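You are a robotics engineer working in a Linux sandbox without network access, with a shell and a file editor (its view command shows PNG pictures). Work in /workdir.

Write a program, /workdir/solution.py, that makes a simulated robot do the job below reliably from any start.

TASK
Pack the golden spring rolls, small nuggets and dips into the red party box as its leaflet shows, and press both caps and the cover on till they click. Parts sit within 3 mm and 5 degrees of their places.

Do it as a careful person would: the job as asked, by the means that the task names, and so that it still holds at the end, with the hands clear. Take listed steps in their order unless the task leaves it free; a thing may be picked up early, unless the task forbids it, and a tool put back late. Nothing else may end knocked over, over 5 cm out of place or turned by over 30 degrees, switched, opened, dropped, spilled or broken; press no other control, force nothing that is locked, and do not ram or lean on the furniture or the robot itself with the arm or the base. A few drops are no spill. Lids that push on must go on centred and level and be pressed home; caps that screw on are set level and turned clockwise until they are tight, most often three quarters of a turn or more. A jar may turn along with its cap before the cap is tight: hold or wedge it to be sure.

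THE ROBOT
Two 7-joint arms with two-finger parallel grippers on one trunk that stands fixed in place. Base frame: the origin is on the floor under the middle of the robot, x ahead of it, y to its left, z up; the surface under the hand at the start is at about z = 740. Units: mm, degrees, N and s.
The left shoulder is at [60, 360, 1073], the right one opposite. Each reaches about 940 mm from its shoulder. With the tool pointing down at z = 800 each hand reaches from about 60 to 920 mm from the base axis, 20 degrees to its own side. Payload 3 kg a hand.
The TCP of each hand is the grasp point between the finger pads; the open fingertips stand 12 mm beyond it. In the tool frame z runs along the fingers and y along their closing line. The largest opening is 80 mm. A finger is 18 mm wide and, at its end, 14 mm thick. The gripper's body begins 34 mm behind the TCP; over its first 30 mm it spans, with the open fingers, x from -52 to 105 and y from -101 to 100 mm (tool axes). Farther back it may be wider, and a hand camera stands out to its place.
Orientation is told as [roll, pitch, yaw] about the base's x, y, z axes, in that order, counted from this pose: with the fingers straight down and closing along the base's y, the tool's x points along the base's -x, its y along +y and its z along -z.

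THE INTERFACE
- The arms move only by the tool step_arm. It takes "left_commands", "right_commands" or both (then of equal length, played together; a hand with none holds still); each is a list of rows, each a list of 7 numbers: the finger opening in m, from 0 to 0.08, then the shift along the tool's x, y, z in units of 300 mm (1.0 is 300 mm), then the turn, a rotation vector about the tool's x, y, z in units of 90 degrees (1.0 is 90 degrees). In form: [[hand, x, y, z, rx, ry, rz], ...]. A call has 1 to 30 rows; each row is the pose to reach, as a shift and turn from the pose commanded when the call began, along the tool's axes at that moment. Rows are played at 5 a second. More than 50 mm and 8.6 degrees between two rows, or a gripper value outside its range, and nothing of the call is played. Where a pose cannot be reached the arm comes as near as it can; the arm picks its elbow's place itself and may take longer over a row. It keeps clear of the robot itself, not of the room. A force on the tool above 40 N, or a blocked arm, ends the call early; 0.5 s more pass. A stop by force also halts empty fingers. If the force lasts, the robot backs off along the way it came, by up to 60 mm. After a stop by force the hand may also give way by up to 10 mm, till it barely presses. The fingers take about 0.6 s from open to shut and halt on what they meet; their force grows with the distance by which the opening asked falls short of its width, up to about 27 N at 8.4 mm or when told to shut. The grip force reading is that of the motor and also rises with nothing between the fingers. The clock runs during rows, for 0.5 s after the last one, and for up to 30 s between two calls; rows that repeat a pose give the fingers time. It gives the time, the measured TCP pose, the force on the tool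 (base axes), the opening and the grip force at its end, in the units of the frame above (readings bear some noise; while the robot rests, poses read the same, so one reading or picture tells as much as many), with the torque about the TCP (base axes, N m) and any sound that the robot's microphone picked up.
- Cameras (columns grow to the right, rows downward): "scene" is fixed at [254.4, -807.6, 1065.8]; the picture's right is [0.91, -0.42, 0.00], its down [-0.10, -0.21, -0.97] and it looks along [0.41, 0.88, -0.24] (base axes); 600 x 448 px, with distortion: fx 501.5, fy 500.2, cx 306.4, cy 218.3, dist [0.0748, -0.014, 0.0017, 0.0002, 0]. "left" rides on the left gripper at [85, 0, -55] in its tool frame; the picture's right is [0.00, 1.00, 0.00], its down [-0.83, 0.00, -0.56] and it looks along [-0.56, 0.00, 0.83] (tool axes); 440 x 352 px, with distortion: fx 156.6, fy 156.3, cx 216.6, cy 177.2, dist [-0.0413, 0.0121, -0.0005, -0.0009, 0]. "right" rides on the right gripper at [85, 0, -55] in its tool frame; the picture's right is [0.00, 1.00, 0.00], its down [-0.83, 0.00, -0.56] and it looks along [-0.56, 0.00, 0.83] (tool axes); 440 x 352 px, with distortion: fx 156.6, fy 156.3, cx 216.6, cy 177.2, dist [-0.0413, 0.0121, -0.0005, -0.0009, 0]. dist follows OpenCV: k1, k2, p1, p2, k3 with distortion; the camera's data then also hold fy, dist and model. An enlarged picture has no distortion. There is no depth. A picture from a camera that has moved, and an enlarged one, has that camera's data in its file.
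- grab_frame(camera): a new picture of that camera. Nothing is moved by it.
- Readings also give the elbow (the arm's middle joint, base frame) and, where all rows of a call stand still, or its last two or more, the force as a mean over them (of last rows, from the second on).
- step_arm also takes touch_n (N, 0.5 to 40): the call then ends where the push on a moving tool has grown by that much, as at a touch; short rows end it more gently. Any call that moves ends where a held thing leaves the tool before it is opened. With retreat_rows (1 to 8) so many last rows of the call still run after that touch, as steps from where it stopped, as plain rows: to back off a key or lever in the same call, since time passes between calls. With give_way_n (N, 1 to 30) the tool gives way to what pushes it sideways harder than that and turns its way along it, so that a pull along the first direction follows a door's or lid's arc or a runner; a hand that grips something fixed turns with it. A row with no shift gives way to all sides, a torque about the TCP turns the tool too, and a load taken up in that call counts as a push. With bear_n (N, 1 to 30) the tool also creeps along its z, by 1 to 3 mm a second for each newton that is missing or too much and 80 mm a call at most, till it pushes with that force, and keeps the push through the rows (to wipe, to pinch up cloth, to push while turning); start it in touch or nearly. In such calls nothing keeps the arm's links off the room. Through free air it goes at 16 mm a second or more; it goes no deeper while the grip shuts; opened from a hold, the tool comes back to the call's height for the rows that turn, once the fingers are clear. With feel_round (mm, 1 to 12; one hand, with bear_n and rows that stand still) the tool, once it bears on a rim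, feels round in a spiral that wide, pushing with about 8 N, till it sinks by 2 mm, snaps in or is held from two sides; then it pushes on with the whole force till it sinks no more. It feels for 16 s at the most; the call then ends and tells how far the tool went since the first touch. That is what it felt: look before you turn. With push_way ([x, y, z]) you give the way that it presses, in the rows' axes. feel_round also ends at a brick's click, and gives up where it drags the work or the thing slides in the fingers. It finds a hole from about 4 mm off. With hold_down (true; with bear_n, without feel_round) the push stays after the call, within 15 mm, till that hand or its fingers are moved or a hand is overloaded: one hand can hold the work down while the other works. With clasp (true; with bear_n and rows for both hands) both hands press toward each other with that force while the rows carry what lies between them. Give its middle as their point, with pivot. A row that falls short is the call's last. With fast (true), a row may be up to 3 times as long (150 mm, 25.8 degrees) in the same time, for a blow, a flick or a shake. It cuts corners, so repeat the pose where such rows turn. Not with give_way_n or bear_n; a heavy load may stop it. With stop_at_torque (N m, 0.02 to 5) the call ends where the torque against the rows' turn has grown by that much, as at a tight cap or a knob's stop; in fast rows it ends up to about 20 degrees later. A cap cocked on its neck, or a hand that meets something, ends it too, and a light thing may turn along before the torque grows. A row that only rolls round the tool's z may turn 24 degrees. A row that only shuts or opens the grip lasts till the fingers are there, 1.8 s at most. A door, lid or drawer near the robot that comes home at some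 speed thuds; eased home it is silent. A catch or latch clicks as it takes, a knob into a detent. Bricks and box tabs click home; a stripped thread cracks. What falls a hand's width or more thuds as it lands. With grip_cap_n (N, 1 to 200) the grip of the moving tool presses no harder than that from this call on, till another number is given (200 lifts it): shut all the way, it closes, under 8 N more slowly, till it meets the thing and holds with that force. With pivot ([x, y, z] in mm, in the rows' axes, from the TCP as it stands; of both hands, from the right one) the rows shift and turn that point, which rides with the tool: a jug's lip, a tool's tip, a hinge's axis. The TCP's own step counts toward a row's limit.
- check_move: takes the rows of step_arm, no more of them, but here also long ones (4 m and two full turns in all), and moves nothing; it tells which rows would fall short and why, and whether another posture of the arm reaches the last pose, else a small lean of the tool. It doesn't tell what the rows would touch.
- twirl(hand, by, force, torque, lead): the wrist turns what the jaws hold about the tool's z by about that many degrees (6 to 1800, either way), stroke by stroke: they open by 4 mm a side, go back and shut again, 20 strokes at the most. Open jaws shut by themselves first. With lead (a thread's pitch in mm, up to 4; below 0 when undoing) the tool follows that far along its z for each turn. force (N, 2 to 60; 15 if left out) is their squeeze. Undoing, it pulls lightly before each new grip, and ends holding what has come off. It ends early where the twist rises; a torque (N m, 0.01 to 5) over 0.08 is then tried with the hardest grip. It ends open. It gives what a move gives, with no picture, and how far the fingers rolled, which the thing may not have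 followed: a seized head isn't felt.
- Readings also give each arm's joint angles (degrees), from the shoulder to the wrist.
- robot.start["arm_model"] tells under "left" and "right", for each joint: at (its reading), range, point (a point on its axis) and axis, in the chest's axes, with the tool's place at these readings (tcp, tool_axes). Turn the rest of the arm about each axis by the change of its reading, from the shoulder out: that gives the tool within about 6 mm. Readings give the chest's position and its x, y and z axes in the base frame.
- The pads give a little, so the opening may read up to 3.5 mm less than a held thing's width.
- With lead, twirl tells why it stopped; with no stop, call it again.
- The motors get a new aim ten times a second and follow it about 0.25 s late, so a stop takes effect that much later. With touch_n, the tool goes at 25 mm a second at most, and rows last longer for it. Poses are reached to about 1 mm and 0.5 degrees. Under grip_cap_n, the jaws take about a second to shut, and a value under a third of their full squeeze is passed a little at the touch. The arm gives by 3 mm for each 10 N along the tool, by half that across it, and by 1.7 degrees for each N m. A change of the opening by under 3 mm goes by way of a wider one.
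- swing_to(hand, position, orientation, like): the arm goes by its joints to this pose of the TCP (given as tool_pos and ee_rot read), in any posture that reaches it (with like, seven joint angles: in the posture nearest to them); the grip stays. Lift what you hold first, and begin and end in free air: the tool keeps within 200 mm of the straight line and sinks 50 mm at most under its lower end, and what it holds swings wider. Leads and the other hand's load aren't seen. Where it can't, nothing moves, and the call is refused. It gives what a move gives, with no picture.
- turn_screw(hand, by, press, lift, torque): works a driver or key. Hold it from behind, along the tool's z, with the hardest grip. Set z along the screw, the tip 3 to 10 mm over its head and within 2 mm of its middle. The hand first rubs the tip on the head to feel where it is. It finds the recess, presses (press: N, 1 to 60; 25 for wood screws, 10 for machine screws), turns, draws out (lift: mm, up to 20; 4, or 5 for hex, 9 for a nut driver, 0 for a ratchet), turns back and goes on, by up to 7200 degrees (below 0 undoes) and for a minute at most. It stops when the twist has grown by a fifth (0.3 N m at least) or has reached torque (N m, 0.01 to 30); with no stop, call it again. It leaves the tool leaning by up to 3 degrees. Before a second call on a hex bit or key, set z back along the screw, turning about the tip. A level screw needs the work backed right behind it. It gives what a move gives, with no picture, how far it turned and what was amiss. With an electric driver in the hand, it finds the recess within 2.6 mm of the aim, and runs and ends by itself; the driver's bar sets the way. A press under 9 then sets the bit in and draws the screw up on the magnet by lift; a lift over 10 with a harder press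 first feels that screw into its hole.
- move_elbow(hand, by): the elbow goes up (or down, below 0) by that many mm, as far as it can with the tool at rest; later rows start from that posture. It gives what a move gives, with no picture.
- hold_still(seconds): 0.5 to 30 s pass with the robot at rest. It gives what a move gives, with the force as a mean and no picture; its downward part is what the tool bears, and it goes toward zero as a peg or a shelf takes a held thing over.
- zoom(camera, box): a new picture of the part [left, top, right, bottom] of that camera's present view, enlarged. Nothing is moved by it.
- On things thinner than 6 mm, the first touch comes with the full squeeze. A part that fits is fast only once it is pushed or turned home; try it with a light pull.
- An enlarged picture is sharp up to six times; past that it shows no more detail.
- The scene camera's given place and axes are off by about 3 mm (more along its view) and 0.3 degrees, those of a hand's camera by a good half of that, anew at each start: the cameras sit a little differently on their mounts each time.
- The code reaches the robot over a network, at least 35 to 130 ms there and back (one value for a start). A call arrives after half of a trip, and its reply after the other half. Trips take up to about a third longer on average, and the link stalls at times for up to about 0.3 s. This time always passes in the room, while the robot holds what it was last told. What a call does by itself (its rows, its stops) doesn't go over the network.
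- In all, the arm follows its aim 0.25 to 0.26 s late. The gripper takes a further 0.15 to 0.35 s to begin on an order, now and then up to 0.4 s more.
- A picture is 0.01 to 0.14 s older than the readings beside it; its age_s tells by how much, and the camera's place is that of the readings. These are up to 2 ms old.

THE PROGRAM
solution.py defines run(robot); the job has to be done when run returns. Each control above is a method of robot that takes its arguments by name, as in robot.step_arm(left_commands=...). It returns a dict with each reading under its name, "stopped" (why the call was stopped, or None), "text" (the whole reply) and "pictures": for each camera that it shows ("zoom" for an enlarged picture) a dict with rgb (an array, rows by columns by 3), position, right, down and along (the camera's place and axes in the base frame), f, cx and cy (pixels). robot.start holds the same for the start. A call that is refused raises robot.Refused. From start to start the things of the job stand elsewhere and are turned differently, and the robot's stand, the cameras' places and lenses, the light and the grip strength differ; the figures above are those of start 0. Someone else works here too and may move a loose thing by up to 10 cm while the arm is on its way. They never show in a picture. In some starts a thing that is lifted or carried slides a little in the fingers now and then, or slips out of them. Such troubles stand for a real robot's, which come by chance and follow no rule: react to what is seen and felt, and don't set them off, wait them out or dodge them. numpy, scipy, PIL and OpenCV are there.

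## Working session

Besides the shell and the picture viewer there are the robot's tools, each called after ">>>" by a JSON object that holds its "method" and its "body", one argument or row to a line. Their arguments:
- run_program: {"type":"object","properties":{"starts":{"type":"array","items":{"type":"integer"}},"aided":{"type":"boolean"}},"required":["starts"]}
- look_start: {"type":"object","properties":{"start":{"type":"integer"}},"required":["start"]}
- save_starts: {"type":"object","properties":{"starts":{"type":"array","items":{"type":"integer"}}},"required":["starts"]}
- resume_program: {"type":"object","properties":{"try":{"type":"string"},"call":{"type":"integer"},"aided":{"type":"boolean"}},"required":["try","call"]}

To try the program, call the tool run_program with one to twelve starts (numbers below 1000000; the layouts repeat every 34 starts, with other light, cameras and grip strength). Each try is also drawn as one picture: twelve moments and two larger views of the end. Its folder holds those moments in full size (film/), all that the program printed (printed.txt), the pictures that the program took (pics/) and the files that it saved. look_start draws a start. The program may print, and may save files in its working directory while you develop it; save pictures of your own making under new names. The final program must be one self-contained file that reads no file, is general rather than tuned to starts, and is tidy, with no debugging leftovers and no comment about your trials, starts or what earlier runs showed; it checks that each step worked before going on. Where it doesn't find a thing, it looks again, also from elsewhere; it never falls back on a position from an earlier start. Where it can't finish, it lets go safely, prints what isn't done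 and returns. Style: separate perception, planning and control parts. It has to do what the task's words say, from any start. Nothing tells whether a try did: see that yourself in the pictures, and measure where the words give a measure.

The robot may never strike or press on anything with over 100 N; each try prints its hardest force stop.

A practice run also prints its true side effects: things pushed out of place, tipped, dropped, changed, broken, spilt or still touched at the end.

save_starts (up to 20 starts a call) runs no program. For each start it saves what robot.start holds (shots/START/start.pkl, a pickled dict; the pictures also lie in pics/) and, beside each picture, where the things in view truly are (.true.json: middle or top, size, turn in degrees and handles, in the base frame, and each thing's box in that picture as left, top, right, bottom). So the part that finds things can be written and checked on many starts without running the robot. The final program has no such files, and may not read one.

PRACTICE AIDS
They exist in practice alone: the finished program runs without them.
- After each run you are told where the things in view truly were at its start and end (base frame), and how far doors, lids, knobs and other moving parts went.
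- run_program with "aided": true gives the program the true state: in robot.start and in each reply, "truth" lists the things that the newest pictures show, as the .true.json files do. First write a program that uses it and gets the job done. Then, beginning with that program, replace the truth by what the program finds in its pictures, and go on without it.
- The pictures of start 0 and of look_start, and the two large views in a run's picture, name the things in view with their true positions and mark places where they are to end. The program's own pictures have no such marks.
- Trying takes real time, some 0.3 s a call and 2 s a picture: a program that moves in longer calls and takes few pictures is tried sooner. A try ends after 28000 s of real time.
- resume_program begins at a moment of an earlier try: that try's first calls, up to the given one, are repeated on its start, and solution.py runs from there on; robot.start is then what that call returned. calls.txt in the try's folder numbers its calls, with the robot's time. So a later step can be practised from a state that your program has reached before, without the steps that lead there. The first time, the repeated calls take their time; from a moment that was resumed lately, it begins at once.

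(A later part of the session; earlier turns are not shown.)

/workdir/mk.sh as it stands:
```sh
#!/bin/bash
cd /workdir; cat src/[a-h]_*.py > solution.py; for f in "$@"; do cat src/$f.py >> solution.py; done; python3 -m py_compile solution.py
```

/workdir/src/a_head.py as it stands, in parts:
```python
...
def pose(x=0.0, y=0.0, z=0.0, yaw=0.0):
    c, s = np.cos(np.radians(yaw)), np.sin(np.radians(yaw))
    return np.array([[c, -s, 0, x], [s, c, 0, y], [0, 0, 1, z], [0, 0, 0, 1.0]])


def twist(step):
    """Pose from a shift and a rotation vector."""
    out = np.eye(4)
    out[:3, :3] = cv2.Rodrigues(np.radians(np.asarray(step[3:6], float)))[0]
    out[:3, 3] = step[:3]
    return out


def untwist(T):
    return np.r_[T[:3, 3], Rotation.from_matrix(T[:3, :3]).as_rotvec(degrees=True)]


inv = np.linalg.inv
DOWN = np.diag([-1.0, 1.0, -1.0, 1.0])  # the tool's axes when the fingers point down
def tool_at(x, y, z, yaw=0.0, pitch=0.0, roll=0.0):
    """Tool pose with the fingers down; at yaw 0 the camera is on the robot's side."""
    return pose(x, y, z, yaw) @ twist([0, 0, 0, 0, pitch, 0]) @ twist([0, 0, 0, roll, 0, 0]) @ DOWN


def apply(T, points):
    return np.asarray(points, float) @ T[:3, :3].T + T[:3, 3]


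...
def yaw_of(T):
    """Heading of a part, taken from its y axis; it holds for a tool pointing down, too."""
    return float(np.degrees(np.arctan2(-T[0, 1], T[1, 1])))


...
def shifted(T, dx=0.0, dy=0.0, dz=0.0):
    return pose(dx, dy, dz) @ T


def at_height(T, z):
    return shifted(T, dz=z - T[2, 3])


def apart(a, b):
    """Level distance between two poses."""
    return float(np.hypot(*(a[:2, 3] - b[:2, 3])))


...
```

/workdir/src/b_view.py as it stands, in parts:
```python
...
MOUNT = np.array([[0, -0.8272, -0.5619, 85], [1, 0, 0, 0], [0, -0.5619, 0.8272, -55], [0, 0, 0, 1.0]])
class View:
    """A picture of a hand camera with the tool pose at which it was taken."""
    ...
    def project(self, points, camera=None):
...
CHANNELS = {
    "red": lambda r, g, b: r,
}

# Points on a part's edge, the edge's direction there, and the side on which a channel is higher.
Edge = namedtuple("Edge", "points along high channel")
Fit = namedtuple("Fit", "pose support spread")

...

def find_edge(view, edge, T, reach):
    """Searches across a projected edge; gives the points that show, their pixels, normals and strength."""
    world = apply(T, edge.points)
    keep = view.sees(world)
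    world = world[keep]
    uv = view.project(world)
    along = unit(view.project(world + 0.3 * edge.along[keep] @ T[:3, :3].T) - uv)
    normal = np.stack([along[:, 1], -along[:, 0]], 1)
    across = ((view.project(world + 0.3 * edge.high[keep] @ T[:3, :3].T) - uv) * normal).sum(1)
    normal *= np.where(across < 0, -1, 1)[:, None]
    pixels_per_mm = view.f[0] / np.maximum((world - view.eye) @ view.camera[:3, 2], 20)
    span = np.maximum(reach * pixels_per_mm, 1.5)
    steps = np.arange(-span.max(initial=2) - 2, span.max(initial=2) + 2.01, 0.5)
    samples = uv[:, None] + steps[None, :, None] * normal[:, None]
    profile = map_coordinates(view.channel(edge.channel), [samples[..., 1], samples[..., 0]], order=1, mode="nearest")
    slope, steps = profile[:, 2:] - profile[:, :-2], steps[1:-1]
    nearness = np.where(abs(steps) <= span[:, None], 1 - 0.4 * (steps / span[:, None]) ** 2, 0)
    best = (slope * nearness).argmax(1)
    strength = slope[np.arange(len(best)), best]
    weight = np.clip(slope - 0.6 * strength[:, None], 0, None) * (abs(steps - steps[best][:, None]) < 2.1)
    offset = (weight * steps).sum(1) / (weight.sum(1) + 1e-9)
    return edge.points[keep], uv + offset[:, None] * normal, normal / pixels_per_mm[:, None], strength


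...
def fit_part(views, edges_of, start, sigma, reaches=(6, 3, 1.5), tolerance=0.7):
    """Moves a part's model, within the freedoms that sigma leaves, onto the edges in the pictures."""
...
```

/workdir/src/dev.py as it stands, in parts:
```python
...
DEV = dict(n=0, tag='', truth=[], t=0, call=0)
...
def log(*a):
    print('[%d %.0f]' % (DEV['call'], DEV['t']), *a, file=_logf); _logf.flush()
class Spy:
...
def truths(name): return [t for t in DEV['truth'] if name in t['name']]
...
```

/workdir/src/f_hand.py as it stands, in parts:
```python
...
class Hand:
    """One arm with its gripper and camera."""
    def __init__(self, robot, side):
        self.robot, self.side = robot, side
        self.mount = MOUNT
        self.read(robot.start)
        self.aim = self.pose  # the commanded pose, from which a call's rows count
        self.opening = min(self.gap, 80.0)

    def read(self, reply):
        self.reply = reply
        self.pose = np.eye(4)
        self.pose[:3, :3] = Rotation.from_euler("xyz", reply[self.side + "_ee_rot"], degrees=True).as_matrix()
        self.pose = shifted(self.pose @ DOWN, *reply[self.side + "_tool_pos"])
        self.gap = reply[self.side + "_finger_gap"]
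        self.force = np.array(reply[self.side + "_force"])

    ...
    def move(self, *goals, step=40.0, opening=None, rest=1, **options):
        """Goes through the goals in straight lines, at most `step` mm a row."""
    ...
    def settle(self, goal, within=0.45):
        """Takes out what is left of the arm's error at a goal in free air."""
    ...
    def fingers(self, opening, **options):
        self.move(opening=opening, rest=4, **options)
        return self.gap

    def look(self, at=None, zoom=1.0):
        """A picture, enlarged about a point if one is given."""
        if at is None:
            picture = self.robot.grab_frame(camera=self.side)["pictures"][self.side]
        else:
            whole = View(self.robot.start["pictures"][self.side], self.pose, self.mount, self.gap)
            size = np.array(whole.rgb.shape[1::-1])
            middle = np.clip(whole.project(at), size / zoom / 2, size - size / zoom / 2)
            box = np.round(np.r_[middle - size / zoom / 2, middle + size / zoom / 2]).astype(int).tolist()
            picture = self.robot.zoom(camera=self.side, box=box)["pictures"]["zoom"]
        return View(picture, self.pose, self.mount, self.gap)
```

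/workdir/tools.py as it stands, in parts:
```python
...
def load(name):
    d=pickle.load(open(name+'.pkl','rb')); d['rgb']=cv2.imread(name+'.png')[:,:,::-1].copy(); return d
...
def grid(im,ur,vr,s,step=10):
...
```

View /workdir/viz/m.png

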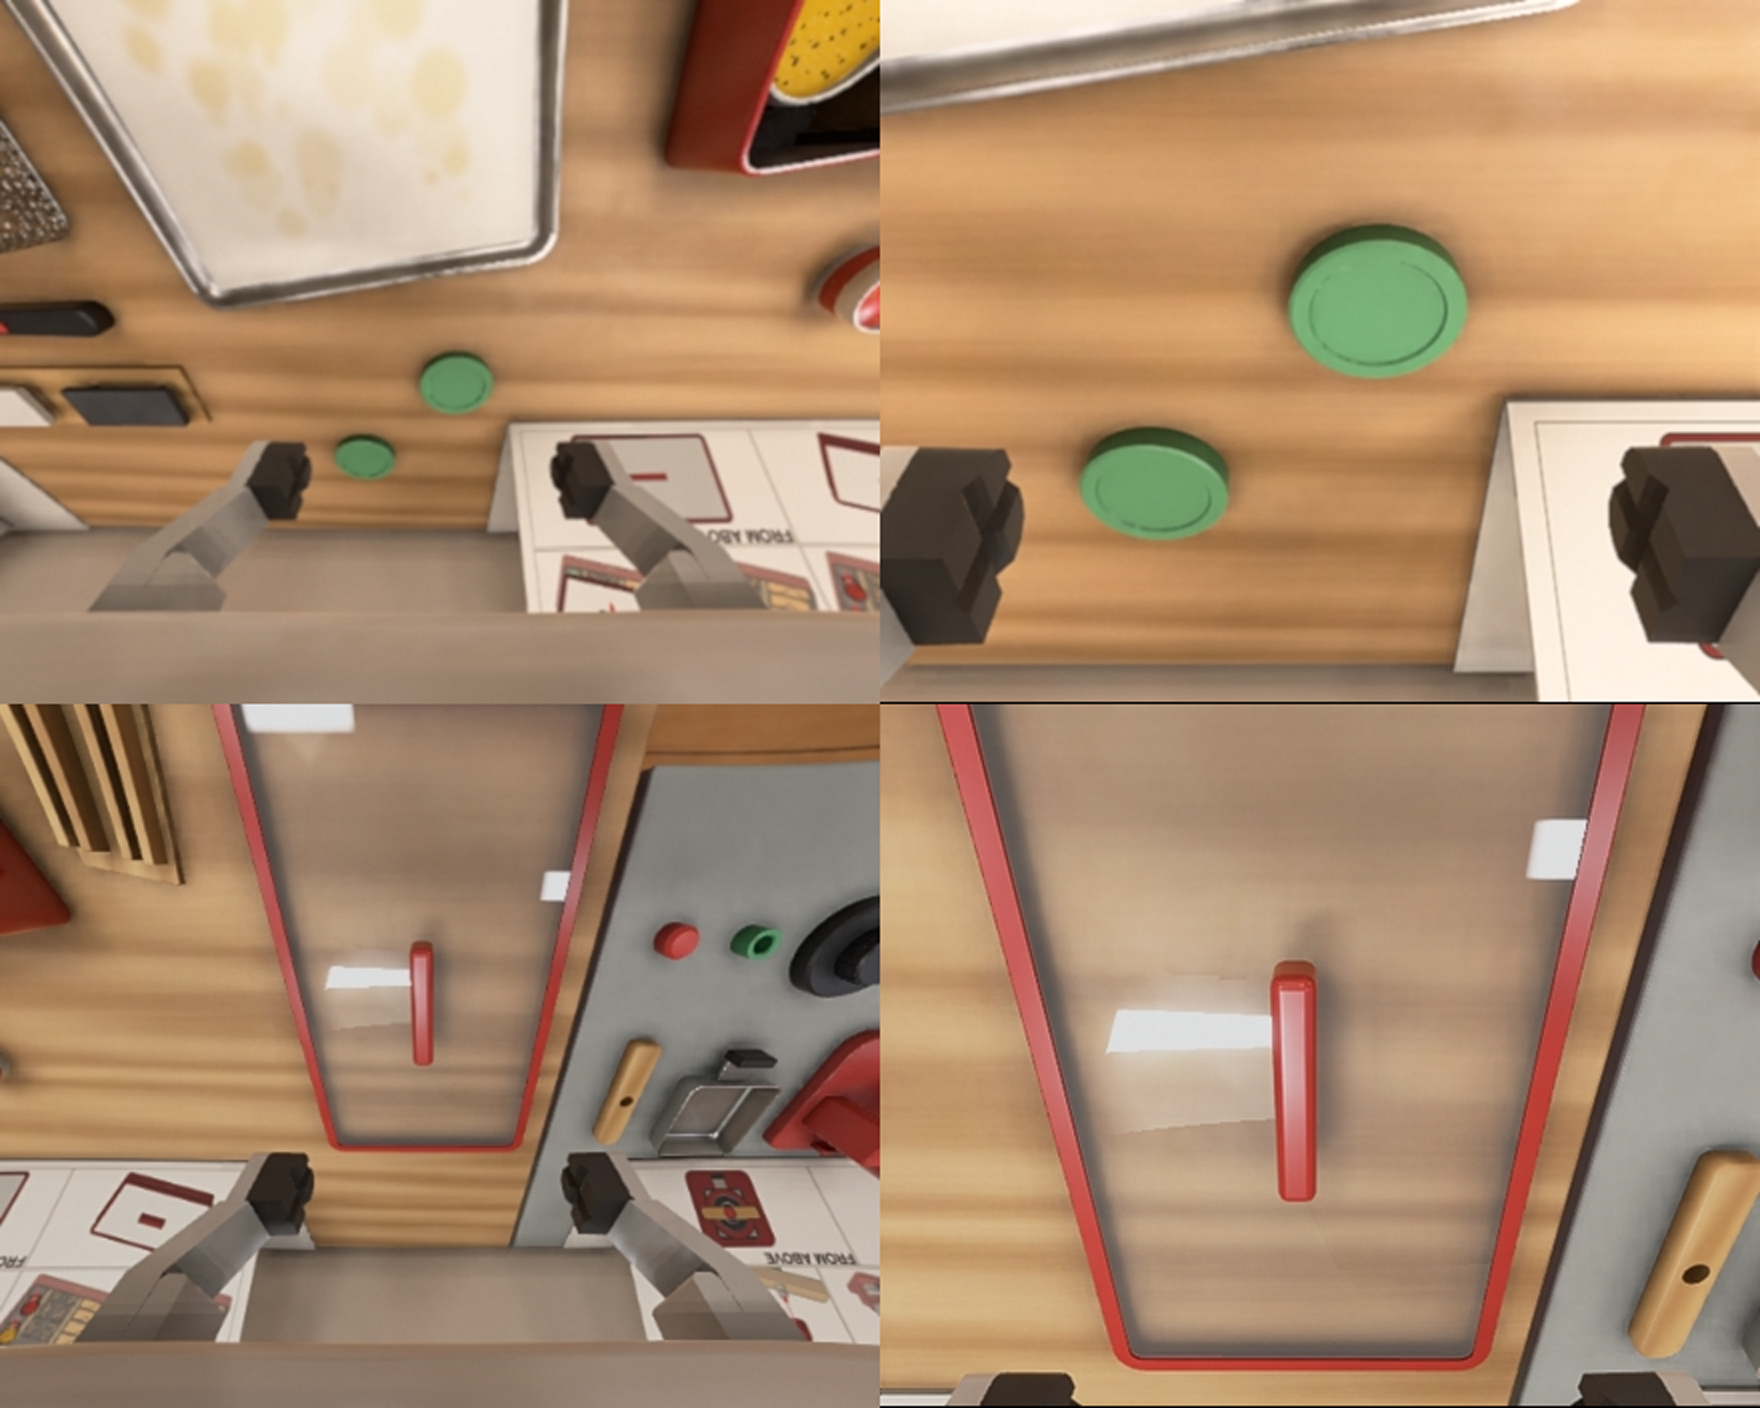

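```bash
cd /workdir; python3 - <<'E'
import pickle
for n in range(1,116):
    d=pickle.load(open('runs/008_start0/v%03d.pkl'%n,'rb')); print(n,d['tag'].replace(' ','_'),d['side'][0],'z' if 'dist' not in d['pic'] or d['pic']['dist'] is None else '',end='; ')
E
cat mont.py; python3 mont.py viz/m.png 4 1 runs/008_start0/v00[7-9].png runs/008_start0/v01[0-3].png runs/008_start0/v02[1-7].png runs/008_start0/v098.png runs/008_start0/v099.png
```

```text
1 cal r ; 2 cal r ; 3 cal r ; 4 cal l ; 5 cal l ; 6 cal l ; 7 pre_divider l ; 8 pre_divider l z; 9 held_divider l ; 10 hover_divider l ; 11 hover_divider l z; 12 after_divider l z; 13 after_divider l ; 14 pre_divider l ; 15 pre_divider l z; 16 held_divider l ; 17 hover_divider l ; 18 hover_divider l z; 19 after_divider l z; 20 after_divider l ; 21 pre_rack l ; 22 pre_rack l z; 23 held_rack l ; 24 hover_rack l ; 25 hover_rack l z; 26 after_rack l z; 27 after_rack l ; 28 pre_spring l ; 29 pre_spring l z; 30 held_spring l ; 31 hover_spring l ; 32 hover_spring l z; 33 after_spring l z; 34 after_spring l ; 35 pre_spring l ; 36 pre_spring l z; 37 held_spring l ; 38 hover_spring l ; 39 hover_spring l z; 40 after_spring l z; 41 after_spring l ; 42 pre_spring r ; 43 pre_spring r z; 44 held_spring r ; 45 hover_spring r ; 46 hover_spring r z; 47 after_spring r z; 48 after_spring r ; 49 pre_spring r ; 50 pre_spring r z; 51 held_spring r ; 52 hover_spring r ; 53 hover_spring r z; 54 after_spring r z; 55 after_spring r ; 56 pre_nugget r ; 57 pre_nugget r z; 58 held_nugget r ; 59 hover_nugget r ; 60 hover_nugget r z; 61 after_nugget r z; 62 after_nugget r ; 63 pre_nugget r ; 64 pre_nugget r z; 65 held_nugget r ; 66 hover_nugget r ; 67 hover_nugget r z; 68 after_nugget r z; 69 after_nugget r ; 70 pre_nugget r ; 71 pre_nugget r z; 72 held_nugget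 r ; 73 hover_nugget r ; 74 hover_nugget r z; 75 after_nugget r z; 76 after_nugget r ; 77 pre_nugget r ; 78 pre_nugget r z; 79 held_nugget r ; 80 hover_nugget r ; 81 hover_nugget r z; 82 after_nugget r z; 83 after_nugget r ; 84 pre_nugget r ; 85 pre_nugget r z; 86 held_nugget r ; 87 hover_nugget r ; 88 hover_nugget r z; 89 after_nugget r z; 90 after_nugget r ; 91 pre_nugget r ; 92 pre_nugget r z; 93 held_nugget r ; 94 hover_nugget r ; 95 hover_nugget r z; 96 after_nugget r z; 97 after_nugget r ; 98 pre_mustard r ; 99 pre_mustard r z; 100 held_mustard r ; 101 hover_mustard r ; 102 hover_mustard r z; 103 after_mustard r z; 104 after_mustard r ; 105 pre_chili r ; 106 pre_chili r z; 107 held_chili r ; 108 hover_chili r ; 109 hover_chili r z; 110 after_chili r z; 111 after_chili r ; 112 caps r ; 113 caps r z; 114 cover l ; 115 cover l z; import sys, cv2, numpy as np
def mont(files, out, cols=3, scale=1.0):
    ims=[cv2.imread(f) for f in files]
    h=max(i.shape[0] for i in ims); w=max(i.shape[1] for i in ims)
    rows=(len(ims)+cols-1)//cols
    M=np.zeros((rows*h,cols*w,3),np.uint8)
    for k,i in enumerate(ims):
        M[(k//cols)*h:(k//cols)*h+i.shape[0],(k%cols)*w:(k%cols)*w+i.shape[1]]=i
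    if scale!=1: M=cv2.resize(M,None,fx=scale,fy=scale,interpolation=cv2.INTER_AREA if scale<1 else cv2.INTER_CUBIC)
    cv2.imwrite(out,M)
if __name__=='__main__':
    mont(sys.argv[4:],sys.argv[1],int(sys.argv[2]),float(sys.argv[3]))
```

View /workdir/viz/m.png

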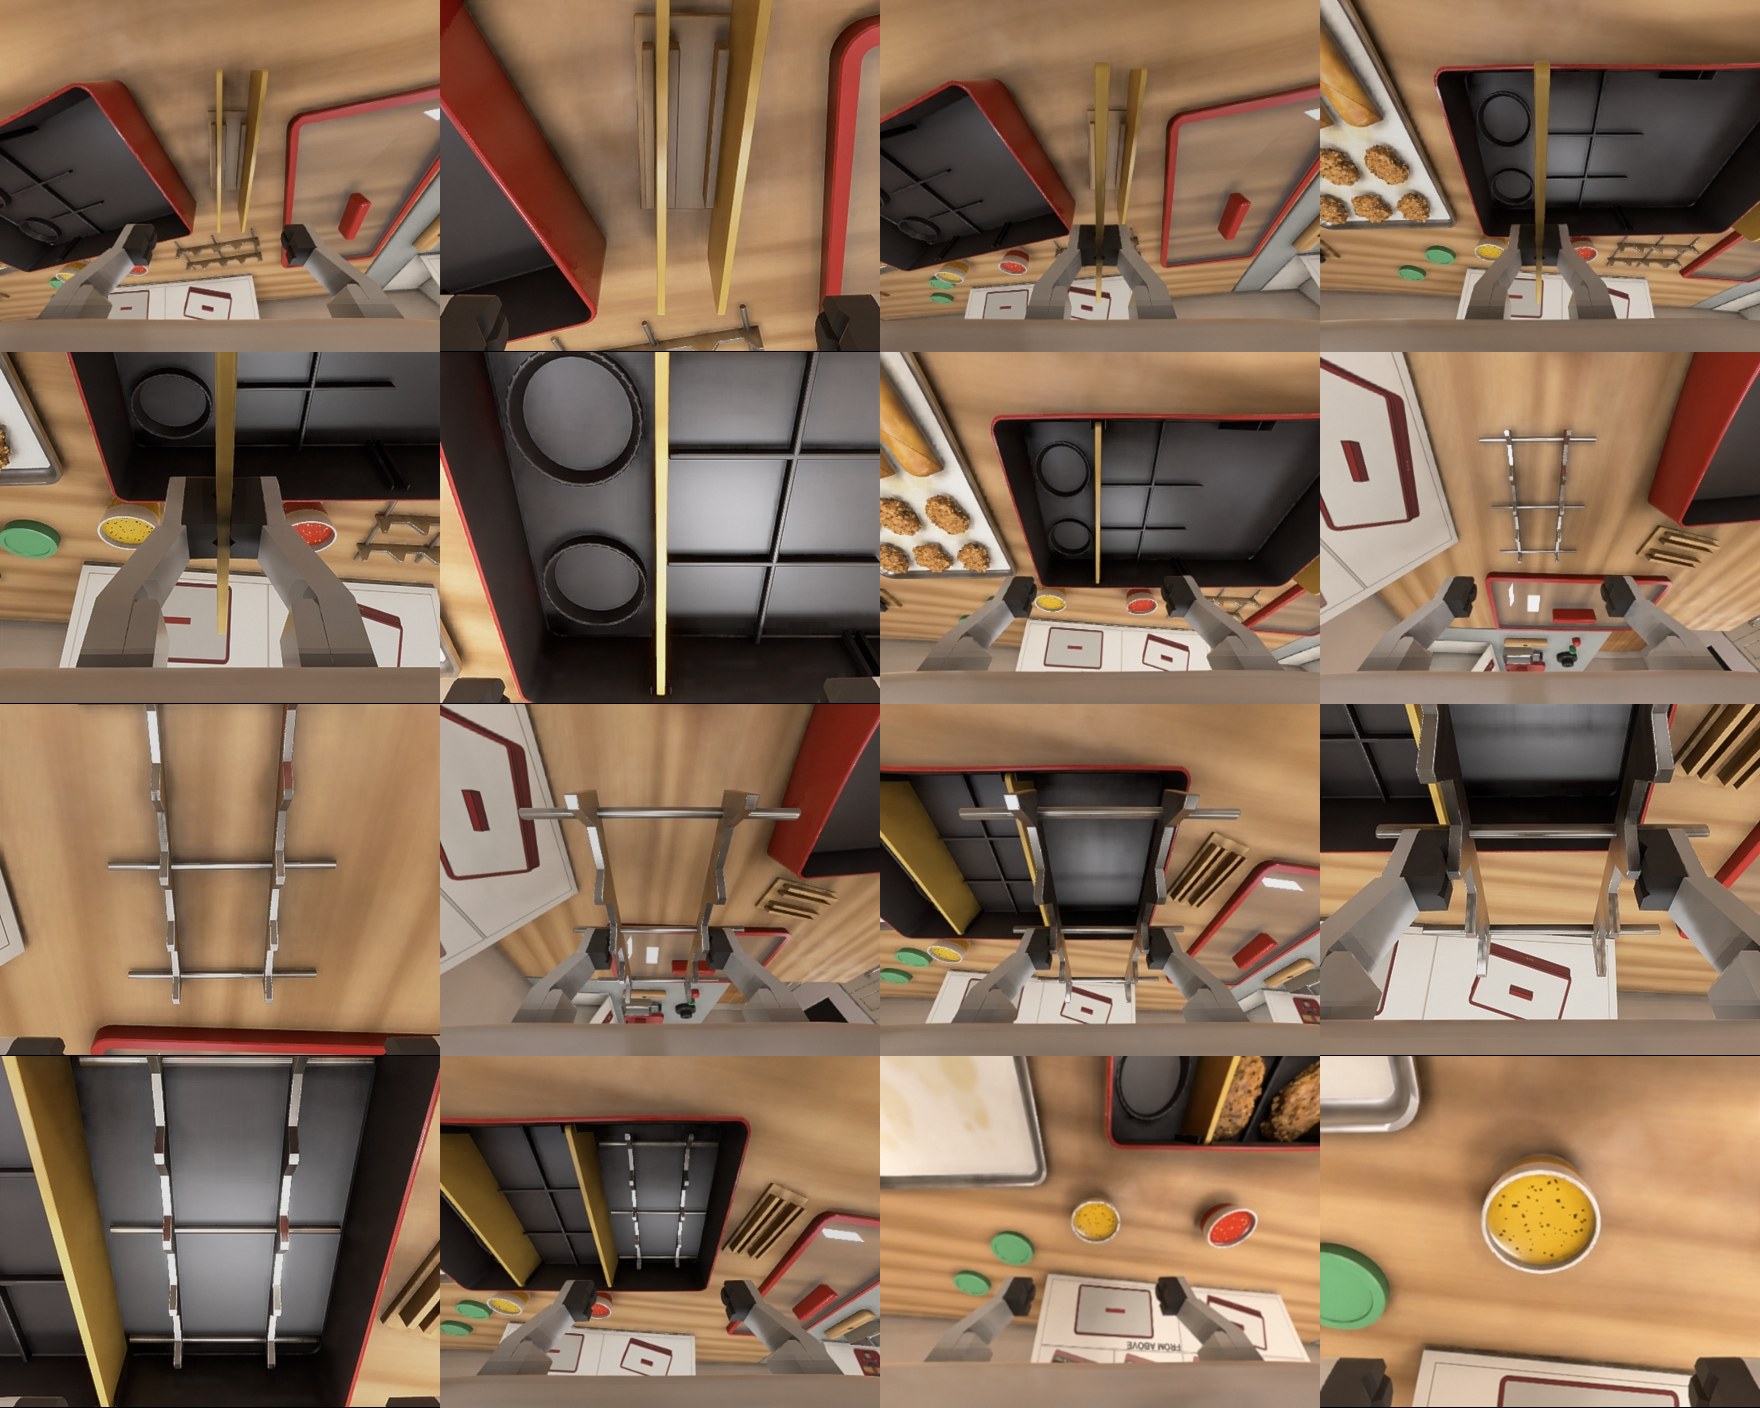

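```bash
cd /workdir; cat > lib.py <<'E'
import pickle, glob, sys, os, json
for f in sorted(glob.glob('/workdir/src/[a-e]_*.py')): exec(compile(open(f).read(), f, 'exec'))
np.set_printoptions(precision=2, suppress=True, linewidth=200)
def lv(name, mount=None):
    d = pickle.load(open(name + '.pkl', 'rb')); pic = dict(d['pic']); pic['rgb'] = cv2.imread(name + '.png')[:, :, ::-1]
    v = View(pic, d['tool'], d['mount'] if mount is None else mount, d['gap']); v.d = d; v.name = name; return v
def wr(f, im): cv2.imwrite(f, np.ascontiguousarray(np.clip(im, 0, 255).astype(np.uint8)[:, :, ::-1]))
def ortho(v, T, ur, vr, s):
    us = np.arange(ur[0], ur[1], 1 / s); vs = np.arange(vr[1], vr[0], -1 / s)
    U, V = np.meshgrid(us, vs); P = apply(T, np.stack([U, V, 0 * U], -1))
    uv = v.project(P).astype(np.float32)
    return cv2.remap(v.rgb, uv[..., 0], uv[..., 1], cv2.INTER_CUBIC)
def gridded(im, ur, vr, s, step=10):
    import tools; return tools.grid(np.clip(im, 0, 255).astype(np.uint8), ur, vr, s, step)
def tpose(t): return pose(*t['centre'], t['yaw'])
def p4(T): return np.r_[T[:3, 3], yaw_of(T)].round(1)
def tile(ims, cols):
    h = max(i.shape[0] for i in ims); w = max(i.shape[1] for i in ims); rows = (len(ims) + cols - 1) // cols
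    M = np.zeros((rows * h, cols * w, 3), np.uint8)
    for k, i in enumerate(ims): M[(k // cols) * h:(k // cols) * h + i.shape[0], (k % cols) * w:(k % cols) * w + i.shape[1]] = np.clip(i, 0, 255)
    return M
E
python3 - <<'E'
from lib import *
v=lv('runs/008_start0/v113')
ims=[gridded(ortho(v,pose(0,0,750),(760,940),(-270,-90),4),(760,940),(-270,-90),4,20)]
# start pictures
for s in range(20):
    st=pickle.load(open('shots/%d/start.pkl'%s,'rb'))
    out=[]
    for cam in ('right','scene'):
        p=st['pictures'][cam]; C=np.eye(4); C[:3,:3]=np.c_[p['right'],p['down'],p['along']]; C[:3,3]=p['position']
        vv=View(p,C,np.eye(4),80)
        o=ortho(vv,pose(0,0,750),(400,1000),(-450,250),1)
        r,g,b=cv2.split(o); m=((g>r*1.15)&(g>b*1.1)&(g>60)).astype(np.uint8)
        n,l,stt,c=cv2.connectedComponentsWithStats(m)
        out.append([(round(400+c[k][0]),round(250-c[k][1]),int(stt[k,4])) for k in range(1,n) if stt[k,4]>500])
    print(s,out)
wr('viz/m.png',ims[0])
E
```

```text
0 [[(799, -147, 1577), (896, -229, 2369)], [(802, -149, 2880), (890, -229, 2906)]]
1 [[(898, -147, 2484), (852, -250, 2439)], [(908, -137, 2775), (861, -242, 2628)]]
2 [[(881, -164, 2354), (886, -271, 2315)], [(870, -131, 1953), (882, -229, 3131)]]
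3 [[(867, -152, 2273), (874, -229, 2221)], [(868, -171, 6069)]]
4 [[(840, -134, 2408), (846, -262, 2384)], [(849, -127, 2683), (855, -256, 2646)]]
5 [[(889, -220, 2295), (769, -223, 2300)], [(892, -225, 2599), (770, -229, 2511)]]
6 [[(795, -131, 2287), (852, -266, 2255)], [(795, -129, 2618), (854, -264, 2605)]]
7 [[(900, -159, 2488), (893, -251, 2483)], [(916, -150, 2562), (909, -244, 2562)]]
8 [[(884, -159, 2434), (855, -289, 2323)], [(883, -157, 2966), (855, -287, 2820)]]
9 [[(852, -187, 2200), (773, -212, 2192)], [(861, -194, 2989), (780, -218, 3109)]]
10 [[(860, -153, 2337), (822, -263, 2531)], [(871, -143, 2980), (831, -255, 3072)]]
11 [[(884, -165, 966), (846, -258, 2291)], [(901, -154, 2182), (864, -260, 2494)]]
12 [[(880, -131, 2253), (882, -266, 2205)], [(872, -134, 1123), (879, -259, 2600)]]
13 [[(858, -155, 2266), (869, -275, 2144)], [(848, -160, 2437), (862, -277, 2294)]]
14 [[(908, -160, 2504), (838, -242, 2422)], [(904, -145, 1639), (839, -217, 2905)]]
15 [[(877, -252, 2391), (902, -337, 2367)], [(893, -268, 1982), (927, -348, 3155)]]
16 [[(877, -144, 2088), (853, -233, 2082)], [(867, -128, 2445), (844, -214, 2873)]]
17 [[(885, -159, 2666), (795, -282, 2575)], [(892, -150, 3025), (802, -275, 2663)]]
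18 [[(827, -264, 2304)], [(873, -146, 2484), (835, -255, 2997)]]
19 [[(872, -148, 2397), (890, -262, 2416)], [(887, -164, 2772), (907, -279, 3107)]]
```

View /workdir/viz/m.png

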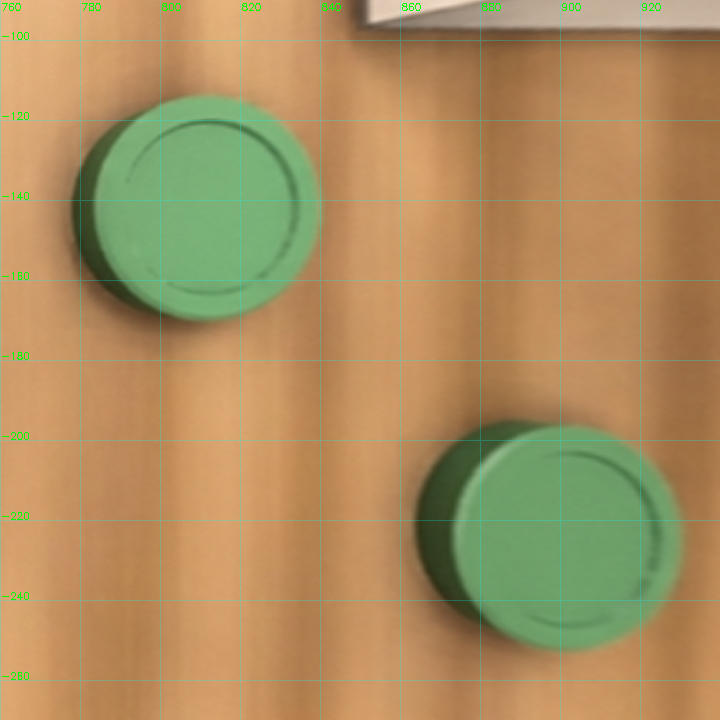

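```bash
cd /workdir; cat > ik.py <<'E'
from lib import *
from scipy.optimize import least_squares
st=pickle.load(open('shots/0/start.pkl','rb'))
AM=st['arm_model']; CH=np.array(st['chest position'] if 'chest position' in st else [0,0,1073.])
def fk(side,q):
    m=AM[side]; T=np.eye(4)
    for j,a in zip(m['joints'],q):
        R=np.eye(4); R[:3,:3]=Rotation.from_rotvec(np.array(j['axis'])*(a-j['at']),degrees=True).as_matrix(); p=np.array(j['point']); R[:3,3]=p-R[:3,:3]@p
        T=T@R
    E=np.eye(4); E[:3,:3]=np.array(m['tool_axes']).T; E[:3,3]=m['tcp']
    return shifted(T@E,*CH)
def ik(side,G,q0=None):
    m=AM[side]; lo=np.array([j['range'][0] for j in m['joints']])+2; hi=np.array([j['range'][1] for j in m['joints']])-2
    q0=np.array([j['at'] for j in m['joints']]) if q0 is None else q0
    r=least_squares(lambda q:np.r_[untwist(inv(G)@fk(side,q))*[1,1,1,5,5,5],0.002*(q-q0)],np.clip(q0,lo+.1,hi-.1),bounds=(lo,hi))
    return r.x,np.linalg.norm(r.fun[:6])
if __name__=='__main__':
    print(json.dumps(AM['right'],default=str)); print(list(st.keys()))
E
python3 ik.py
```

```text
{"at": [-2.32, -2.09, 0.34, 134.92, 0.01, 47.17, -2.02], "range": [[-164.0, 164.0], [-99.0, 99.0], [-164.0, 164.0], [6.0, 174.0], [-164.0, 164.0], [-33.0, 179.0], [-209.0, 119.0]], "point": [[60.0, -360.0, 0.0], [60.0, -360.0, 0.0], [48.5, -359.5, 315.8], [130.9, -362.4, 318.8], [468.4, -374.1, 118.2], [468.4, -374.1, 118.2], [556.3, -377.2, 11.2]], "axis": [[0.0, 0.0, 1.0], [0.0405, 0.9992, 0.0], [-0.0364, 0.0015, 0.9993], [0.0346, 0.9994, -0.0002], [0.7329, -0.0255, -0.6798], [0.0348, 0.9994, 0.0], [-0.0001, 0.0, -1.0]], "slides": [false, false, false, false, false, false, false], "tcp": [556.3, -377.2, -88.8], "tool_axes": [[-1.0, -0.0004, 0.0001], [-0.0004, 1.0, 0.0], [-0.0001, 0.0, -1.0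]]}
['stopped', 'text', 't', 'left_tool_pos', 'left_ee_rot', 'left_force', 'left_wrist_torque', 'left_finger_gap', 'left_gripper_force', 'left_joint angles', 'left_elbow', 'right_tool_pos', 'right_ee_rot', 'right_force', 'right_wrist_torque', 'right_finger_gap', 'right_gripper_force', 'right_joint angles', 'right_elbow', 'chest position', 'chest axes', 'pictures', 'arm_model']
```

```bash
cd /workdir; cat > ik.py <<'E'
from lib import *
from scipy.optimize import least_squares
st=pickle.load(open('shots/0/start.pkl','rb'))
AM=st['arm_model']; CH=np.array([0,0,1073.])
def fk(side,q):
    m=AM[side]; T=np.eye(4)
    for ax,p,at,a in zip(m['axis'],m['point'],m['at'],q):
        R=np.eye(4); R[:3,:3]=cv2.Rodrigues(np.array(ax)*np.radians(a-at))[0]; p=np.array(p); R[:3,3]=p-R[:3,:3]@p
        T=T@R
    E=np.eye(4); E[:3,:3]=np.array(m['tool_axes']).T; E[:3,3]=m['tcp']
    return shifted(T@E,*CH)
def ik(side,G,q0=None):
    m=AM[side]; lo,hi=np.array(m['range']).T
    q0=np.array(m['at']) if q0 is None else q0
    r=least_squares(lambda q:np.r_[untwist(inv(G)@fk(side,q))*[1,1,1,5,5,5],0.002*(q-q0)],np.clip(q0,lo+.1,hi-.1),bounds=(lo,hi))
    return r.x,np.linalg.norm(r.fun[:6])
if __name__=='__main__':
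    print(AM['left']['range'])
    az=13
    for yaw in (0,90,150,165,180):
      for lean in (0,15,20,25,30,35,40):
        q=np.array([13,50,0,50,0,100,13-yaw+0.]); best=0
        for r in range(760,920,4):
            x,y=60+r*np.cos(np.radians(az)),-360+r*np.sin(np.radians(az))
            G=pose(x,y,756,az)@twist([0,0,0,0,-lean,0])@pose(yaw=yaw)@DOWN
            q1,e=ik('right',G,q)
            if e<0.5: best=r; q=q1
            elif best: break
        print(yaw,lean,best,q.round())
E
python3 ik.py
```

```text
[[-164.0, 164.0], [-99.0, 99.0], [-164.0, 164.0], [6.0, 174.0], [-164.0, 164.0], [-33.0, 179.0], [-209.0, 119.0]]
0 0 796 [12. 79.  2. 37. -3. 64.  1.]
0 15 844 [12. 85.  4. 29. -4. 50.  1.]
0 20 856 [12. 85.  4. 31. -5. 44.  1.]
0 25 864 [11. 83.  5. 37. -6. 35.  2.]
0 30 876 [13. 90.  0. 27. -0. 33.  0.]
0 35 880 [11. 86.  4. 36. -7. 23.  2.]
0 40 884 [11. 87.  3. 37. -6. 16.  3.]
90 0 796 [ 12.  79.   2.  37.  -3.  64. -89.]
90 15 844 [ 12.  85.   4.  29.  -4.  50. -89.]
90 20 856 [ 12.  85.   4.  31.  -5.  44. -89.]
90 25 864 [ 11.  83.   5.  37.  -6.  35. -88.]
90 30 876 [ 13.  90.   0.  27.  -0.  33. -90.]
90 35 880 [ 11.  86.   4.  36.  -7.  23. -88.]
90 40 884 [ 11.  87.   3.  37.  -6.  16. -87.]
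150 0 796 [  12.   79.    2.   37.   -3.   64. -149.]
150 15 844 [  12.   85.    4.   29.   -4.   51. -149.]
150 20 856 [  12.   85.    4.   31.   -5.   44. -149.]
150 25 864 [  11.   83.    5.   37.   -6.   35. -148.]
150 30 876 [  13.   90.    0.   27.   -0.   33. -150.]
150 35 880 [  11.   86.    4.   36.   -7.   23. -148.]
150 40 884 [  11.   87.    3.   37.   -6.   16. -147.]
165 0 796 [  12.   79.    2.   37.   -3.   64. -164.]
165 15 844 [  12.   85.    4.   29.   -4.   51. -164.]
165 20 856 [  12.   85.    4.   31.   -5.   44. -164.]
165 25 864 [  11.   83.    5.   37.   -6.   35. -163.]
165 30 876 [  13.   90.    0.   27.   -0.   33. -165.]
165 35 880 [  11.   86.    4.   36.   -7.   23. -163.]
165 40 884 [  11.   87.    3.   37.   -6.   16. -162.]
180 0 796 [  12.   79.    2.   37.   -3.   64. -179.]
180 15 844 [  12.   85.    4.   29.   -4.   51. -179.]
180 20 856 [  12.   85.    4.   31.   -5.   44. -179.]
180 25 864 [  11.   83.    5.   37.   -6.   35. -178.]
180 30 876 [  13.   90.    0.   27.   -0.   33. -180.]
180 35 880 [  11.   86.    4.   36.   -7.   23. -178.]
180 40 884 [  11.   87.    3.   37.   -6.   16. -177.]
```

```bash
cd /workdir; python3 - <<'E'
import re
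s=open('src/f_hand.py').read()
s=s.replace('''        self.opening = min(self.gap, 80.0)
''','''        self.opening = min(self.gap, 80.0)
        self.lens = robot.grab_frame(camera=side)["pictures"][side]
''').replace('View(self.robot.start["pictures"][self.side], self.pose','View(self.lens, self.pose')
open('src/f_hand.py','w').write(s)
s=open('src/b_view.py').read()
s=s.replace('''    "red": lambda r, g, b: r,
''','''    "red": lambda r, g, b: r,
    "green": lambda r, g, b: g,
    "blue": lambda r, g, b: b,
    "greenness": lambda r, g, b: g - r,
    "redness": lambda r, g, b: r - g,
''')
s=s.replace('''def find_edge(view''','''def arc_edge(radius, z, high, channel, towards=(1, 0), half=180.0, pitch=2.0):
    """An arc about the z axis, `half` degrees to both sides of a direction; `high` is 1 for outside, -1 for inside."""
    angle = np.arctan2(towards[1], towards[0]) + np.radians(np.linspace(-half, half, 2 + int(radius * half / 28 / pitch)))
    out = np.stack([np.cos(angle), np.sin(angle), 0 * angle], 1)
    return Edge(radius * out + (0, 0, z), np.cross((0, 0, 1), out), high * out, channel)


def find_edge(view''',1)
open('src/b_view.py','w').write(s)
E
cat > src/exp2.py <<'E'
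def cap_edges(eye):
    return [arc_edge(28.2, 10, -1, "greenness", -eye, 95), arc_edge(28.2, 10, -1, "green", eye, 70)]
def cup_edges(eye):
    return [arc_edge(25.2, 32, -1, "blue")]
def run(robot):
    robot = Spy(robot)
    L, R = Hand(robot, 'left'), Hand(robot, 'right')
    L.mount = MOUNT @ twist([-1.09,-.07,6.39,.12,.04,.09]); R.mount = MOUNT @ twist([1.3,1.33,2.03,.15,.03,.06])
    S = dict(box=pose(557.8, 101, 740, -82))
    PARK = dict(left=tool_at(430, 450, 1000), right=tool_at(430, -450, 1000))
    def other(h): return R if h is L else L
    def use(h):
        o = other(h)
        if apart(o.pose, PARK[o.side]) > 20: o.move(at_height(o.aim, max(900, o.aim[2, 3])), PARK[o.side])
    def seebox(h):
        v = h.look(); f = fit_part([v], box_edges, S['box'], [10, 10, 0, 0, 0, 5])
        log('box', p4(f.pose), round(f.support, 2), f.spread * 10, v.name); S['box'] = f.pose
    def err(h, g): return untwist(inv(g) @ h.pose)
    def see(h, edges, T, zoom=3, z=20):
        v = h.look(apply(T, [0, 0, z]), zoom); f = fit_part([v], edges, T, [10, 10, 0, 0, 0, 0]); log('see', p4(f.pose), round(f.support, 2), v.name); return f.pose
    def grab(h, g, opening, force):
        h.move(shifted(g, dz=25), opening=opening); h.settle(shifted(g, dz=25)); h.move(shifted(g, dz=3), step=8); h.move(g, step=1, touch_n=3); log('pick', err(h, g), h.force)
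        h.fingers(0, grip_cap_n=force); h.fingers(0); log('  grip', h.gap, h.force)
        h.move(shifted(g, dz=20), step=10); log('  lifted', h.gap)
    use(L); DEV['tag'] = 'chili'
    L.move(tool_at(725, 114, 860, 8), opening=80, rest=2); c = see(L, cup_edges, pose(725, 114, 740))
    grab(L, tool_at(*c[:2, 3], 776, 8), 62, 8); L.move(at_height(L.aim, 860))
    goal = tool_at(118, -42.5, 47, 0); L.move(at_height(S['box'] @ goal, 860), rest=2); seebox(L); g = S['box'] @ goal
    L.look(L.pose[:3, 3], 2)
    L.move(shifted(g, dz=25)); L.settle(shifted(g, dz=25)); L.move(g, step=5, touch_n=3); log('  down', err(L, g), L.force)
    L.fingers(53); L.move(at_height(L.aim, 860)); L.move(opening=80, rest=3)
    log([(t['name'], p4(inv(S['box']) @ tpose(t))) for t in truths('cup')])
    use(R); DEV['tag'] = 'cap1'
    R.move(tool_at(790, -145, 830, 15), opening=80, rest=2); c = see(R, cap_edges, pose(812, -142, 740), z=10)
    grab(R, tool_at(*c[:2, 3], 755, 15), 68, 10); R.look(R.pose[:3, 3], 2); R.move(tool_at(760, -140, 860, 15))
    goal = tool_at(118, 42.5, 50, 180 - 32); R.move(at_height(S['box'] @ goal, 850), rest=2); seebox(R)
    R.look(R.pose[:3, 3], 2); c = see(R, cup_edges, S['box'] @ pose(118, 42.5, 4), z=32); log('cup in box', p4(inv(S['box']) @ c))
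    g = shifted(S['box'] @ goal, *(c[:2, 3] - (S['box'] @ goal)[:2, 3]))
    R.move(at_height(g, 808)); R.settle(at_height(g, 808)); R.look(R.pose[:3, 3], 2)
    for z in (798, 794, 792, 790, 788, 786, 784, 782, 780, 778, 776):
        R.move(at_height(g, z), step=2, rest=3); log('  z', z, R.pose[2, 3], err(R, at_height(g, z)), R.force, R.gap)
        if abs(R.force[2]) > 18: break
    R.look(R.pose[:3, 3], 2)
    R.fingers(58.5); log('  open', R.gap, R.force); R.move(at_height(R.aim, 830), step=8); log(R.force); R.move(opening=80, rest=3); R.look(apply(c, [0, 0, 36]), 2.5); seebox(R)
E
./mk.sh dev exp2
```

```text
(no output)
```

>>> {"method": "resume_program", "body": {
  "try": "008_start0",
  "call": 319,
  "aided": true
}}

```text
start 0: the program ran to its end; ended at 484 s after 63 calls; force stops 1, the hardest at 43 N; side effects: none; picture: runs/009_start0/film.png
truly, at the start (base frame, mm): party box middle [557.0, 101.0, 766.0], turned -81.0 degrees; gold divider middle [552.0, 340.0, 768.0], turned -102.0 degrees; gold divider middle [546.0, 310.0, 768.0], turned -102.0 degrees; roll rack middle [751.0, 271.0, 749.0], turned 3.0 degrees; golden spring roll middle [503.0, -166.0, 755.0], turned 13.0 degrees; golden spring roll middle [515.0, -213.0, 755.0], turned 8.0 degrees; golden spring roll middle [520.0, -261.0, 755.0], turned 12.0 degrees; golden spring roll middle [532.0, -307.0, 755.0], turned 7.0 degrees; small nugget middle [601.0, -157.0, 754.0], turned 18.0 degrees; small nugget middle [612.0, -220.0, 754.0], turned 0.0 degrees; small nugget middle [624.0, -283.0, 754.0], turned 14.0 degrees; small nugget middle [668.0, -145.0, 754.0], turned 4.0 degrees; small nugget middle [679.0, -208.0, 754.0], turned 22.0 degrees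; small nugget middle [691.0, -271.0, 754.0], turned 7.0 degrees; chili dip cup middle [725.0, 114.0, 756.0], turned -82.0 degrees; mustard dip cup middle [739.0, -35.0, 756.0], turned -117.0 degrees
truly, at the end (base frame, mm): party box middle [575.0, 105.0, 766.0], turned -86.0 degrees; gold divider middle [572.0, 136.0, 766.0], turned -86.0 degrees; gold divider middle [580.0, 23.0, 766.0], turned -86.0 degrees; roll rack middle [563.0, 196.0, 753.0], turned -85.0 degrees; golden spring roll middle [620.0, 198.0, 763.0], turned -85.0 degrees; golden spring roll middle [582.0, 196.0, 763.0], turned -85.0 degrees; golden spring roll middle [517.0, -250.0, 755.0], turned 11.0 degrees; golden spring roll middle [533.0, -309.0, 755.0], turned 7.0 degrees; small nugget middle [633.0, 109.0, 754.0], turned 4.0 degrees; small nugget middle [635.0, 52.0, 754.0], turned 3.0 degrees; small nugget middle [573.0, 104.0, 754.0], turned 4.0 degrees; small nugget middle [579.0, 47.0, 754.0], turned 3.0 degrees; small nugget middle [519.0, 100.0, 754.0], turned 4.0 degrees; small nugget middle [523.0, 44.0, 754.0], turned 4.0 degrees; chili dip cup middle [541.0, -16.0, 760.0], turned -176.0 degrees; mustard dip cup middle [739.0, -35.0, 756.0], turned -117.0 degrees
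```

```bash
cd /workdir; cat runs/009_start0/log.txt | cut -c1-220; head -5 runs/009_start0/calls.txt; cat runs/009_start0/printed.txt | head; grep -n "!" runs/008_start0/log.txt | cut -c1-200
```

```text
[5 406] see [725.1 114.6 740.   -0. ] 1.0 v001
[12 414] pick [-0.2  0.3  0.7 -0.2 -0.2 -0.1] [-1.1 -0.2  0.4]
[14 417]   grip 50.2 [-0.6 -0.6 -1. ]
[15 419]   lifted 50.2
[18 423] box [554.7 101.3 740.  -81.4] 0.8 [1.7 1.7 0.  0.  0.  1.2] v002
[22 428]   down [ 0.2 -0.4  1.5 -0.2  0.1  0. ] [ 0.3 -0.1 -0.7]
[25 432] [('chili dip cup', array([118.5, -41. ,  99. , -90.6])), ('mustard dip cup', array([162.4, 161.7,  16. , -35.6]))]
[28 439] see [ 811.2 -142.   740.    -0. ] 1.0 v004
[32 444] pick [ 0.2  0.2 -0.5 -0.1 -0.4 -0. ] [ 0.8 -0.2  0.5]
[34 448]   grip 56.0 [ 0.1 -0.2  0.2]
[35 450]   lifted 56.0
[39 454] box [553.6 101.7 740.  -81.2] 0.77 [1.  0.6 0.  0.  0.  0.4] v006
[41 454] see [614.6  -9.7 744.  -81.2] 0.24 v008
[41 454] cup in box [119.4  43.3   4.   -0. ]
[47 461]   z 798 798.2 [-0.4 -0.3 -0.2  0.   0.2 -0.2] [-0.2  0.3 -0.5] 56.0
[48 463]   z 794 794.7 [-0.6 -0.3 -0.7  0.   0.2 -0.2] [ 0.2 -0.1 -0.2] 56.0
[49 464]   z 792 792.5 [-0.6 -0.4 -0.5  0.   0.2 -0.2] [-0.4 -0.1  0.2] 56.0
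[50 466]   z 790 790.0 [ 0.2 -0.3  0.   0.   0.2 -0.2] [ 0.2 -0.5 -0.6] 56.0
[51 467]   z 788 788.4 [ 0.1 -0.2 -0.4  0.   0.2 -0.2] [-0.6 -0.8 -1. ] 56.0
[52 469]   z 786 786.5 [ 0.  -0.4 -0.5  0.   0.2 -0.2] [ 0.5 -0.6  1. ] 56.0
[53 470]   z 784 784.2 [ 0.  -0.2 -0.2  0.4 -0.  -0. ] [-0.7  0.2  2. ] 56.0
[54 472]   z 782 783.3 [-0.4  0.1 -1.3  0.1  0.1  0.1] [-1.1  1.9  3.4] 56.0
[55 474]   z 780 781.7 [-0.7  0.  -1.7  0.3  0.1 -0.1] [-1.4  2.2  4.8] 56.0
[56 476]   z 778 779.6 [-0.8 -0.1 -1.6  0.4 -0.1 -0.1] [-1.7  1.3  4.6] 56.0
[57 477]   z 776 778.5 [-0.4  0.4 -2.5  0.5 -0.1 -0.2] [-2.   1.7  5.3] 56.0
[59 480]   open 60.6 [ 0.   0.2 -0.5]
[60 482] [ 1.2  0.2 -0.1]
[63 484] box [552.6 103.5 740.  -85.6] 0.21 [1.2 2.4 0.  0.  0.  1.3] v012
1 2.8 s step_arm
2 6.3 s step_arm
3 6.4 s grab_frame
4 9.3 s step_arm
5 9.4 s grab_frame
11:[33 56]    ! step_arm ["stopped in row 20 (left hand): the force on the tool changed by as much as was asked; the commanded pose now lies on the row's line, as far along as the tool got"]
23:[54 82]    ! step_arm ["stopped in row 20 (left hand): the force on the tool changed by as much as was asked; the commanded pose now lies on the row's line, as far along as the tool got"]
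34:[78 112]    ! step_arm ["stopped in row 16 (left hand): the force on the tool changed by as much as was asked; the commanded pose now lies on the row's line, as far along as the tool got"]
159:[322 400]    ! step_arm ['right hand out of reach, approached as far as the arm can: row 13 (row 13: the arm is stretched; short by 9.0 mm and 4.0 degrees)']
160:[325 402]    ! step_arm ['right hand out of reach, approached as far as the arm can: row 1 (row 1: the arm is stretched; short by 20.0 mm and 1.0 degrees)']
161:[326 403]    ! step_arm ['right hand out of reach, approached as far as the arm can: row 3 (row 3: the arm is stretched; short by 9.0 mm and 0.0 degrees)']
164:[329 412]    ! step_arm ['right hand out of reach, approached as far as the arm can: row 2 (row 2: the arm is stretched; short by 9.0 mm and 1.0 degrees)']
165:[330 412]    ! step_arm ['right hand out of reach, approached as far as the arm can: row 1 (row 1: the arm is stretched; short by 22.0 mm and 2.0 degrees)']
```

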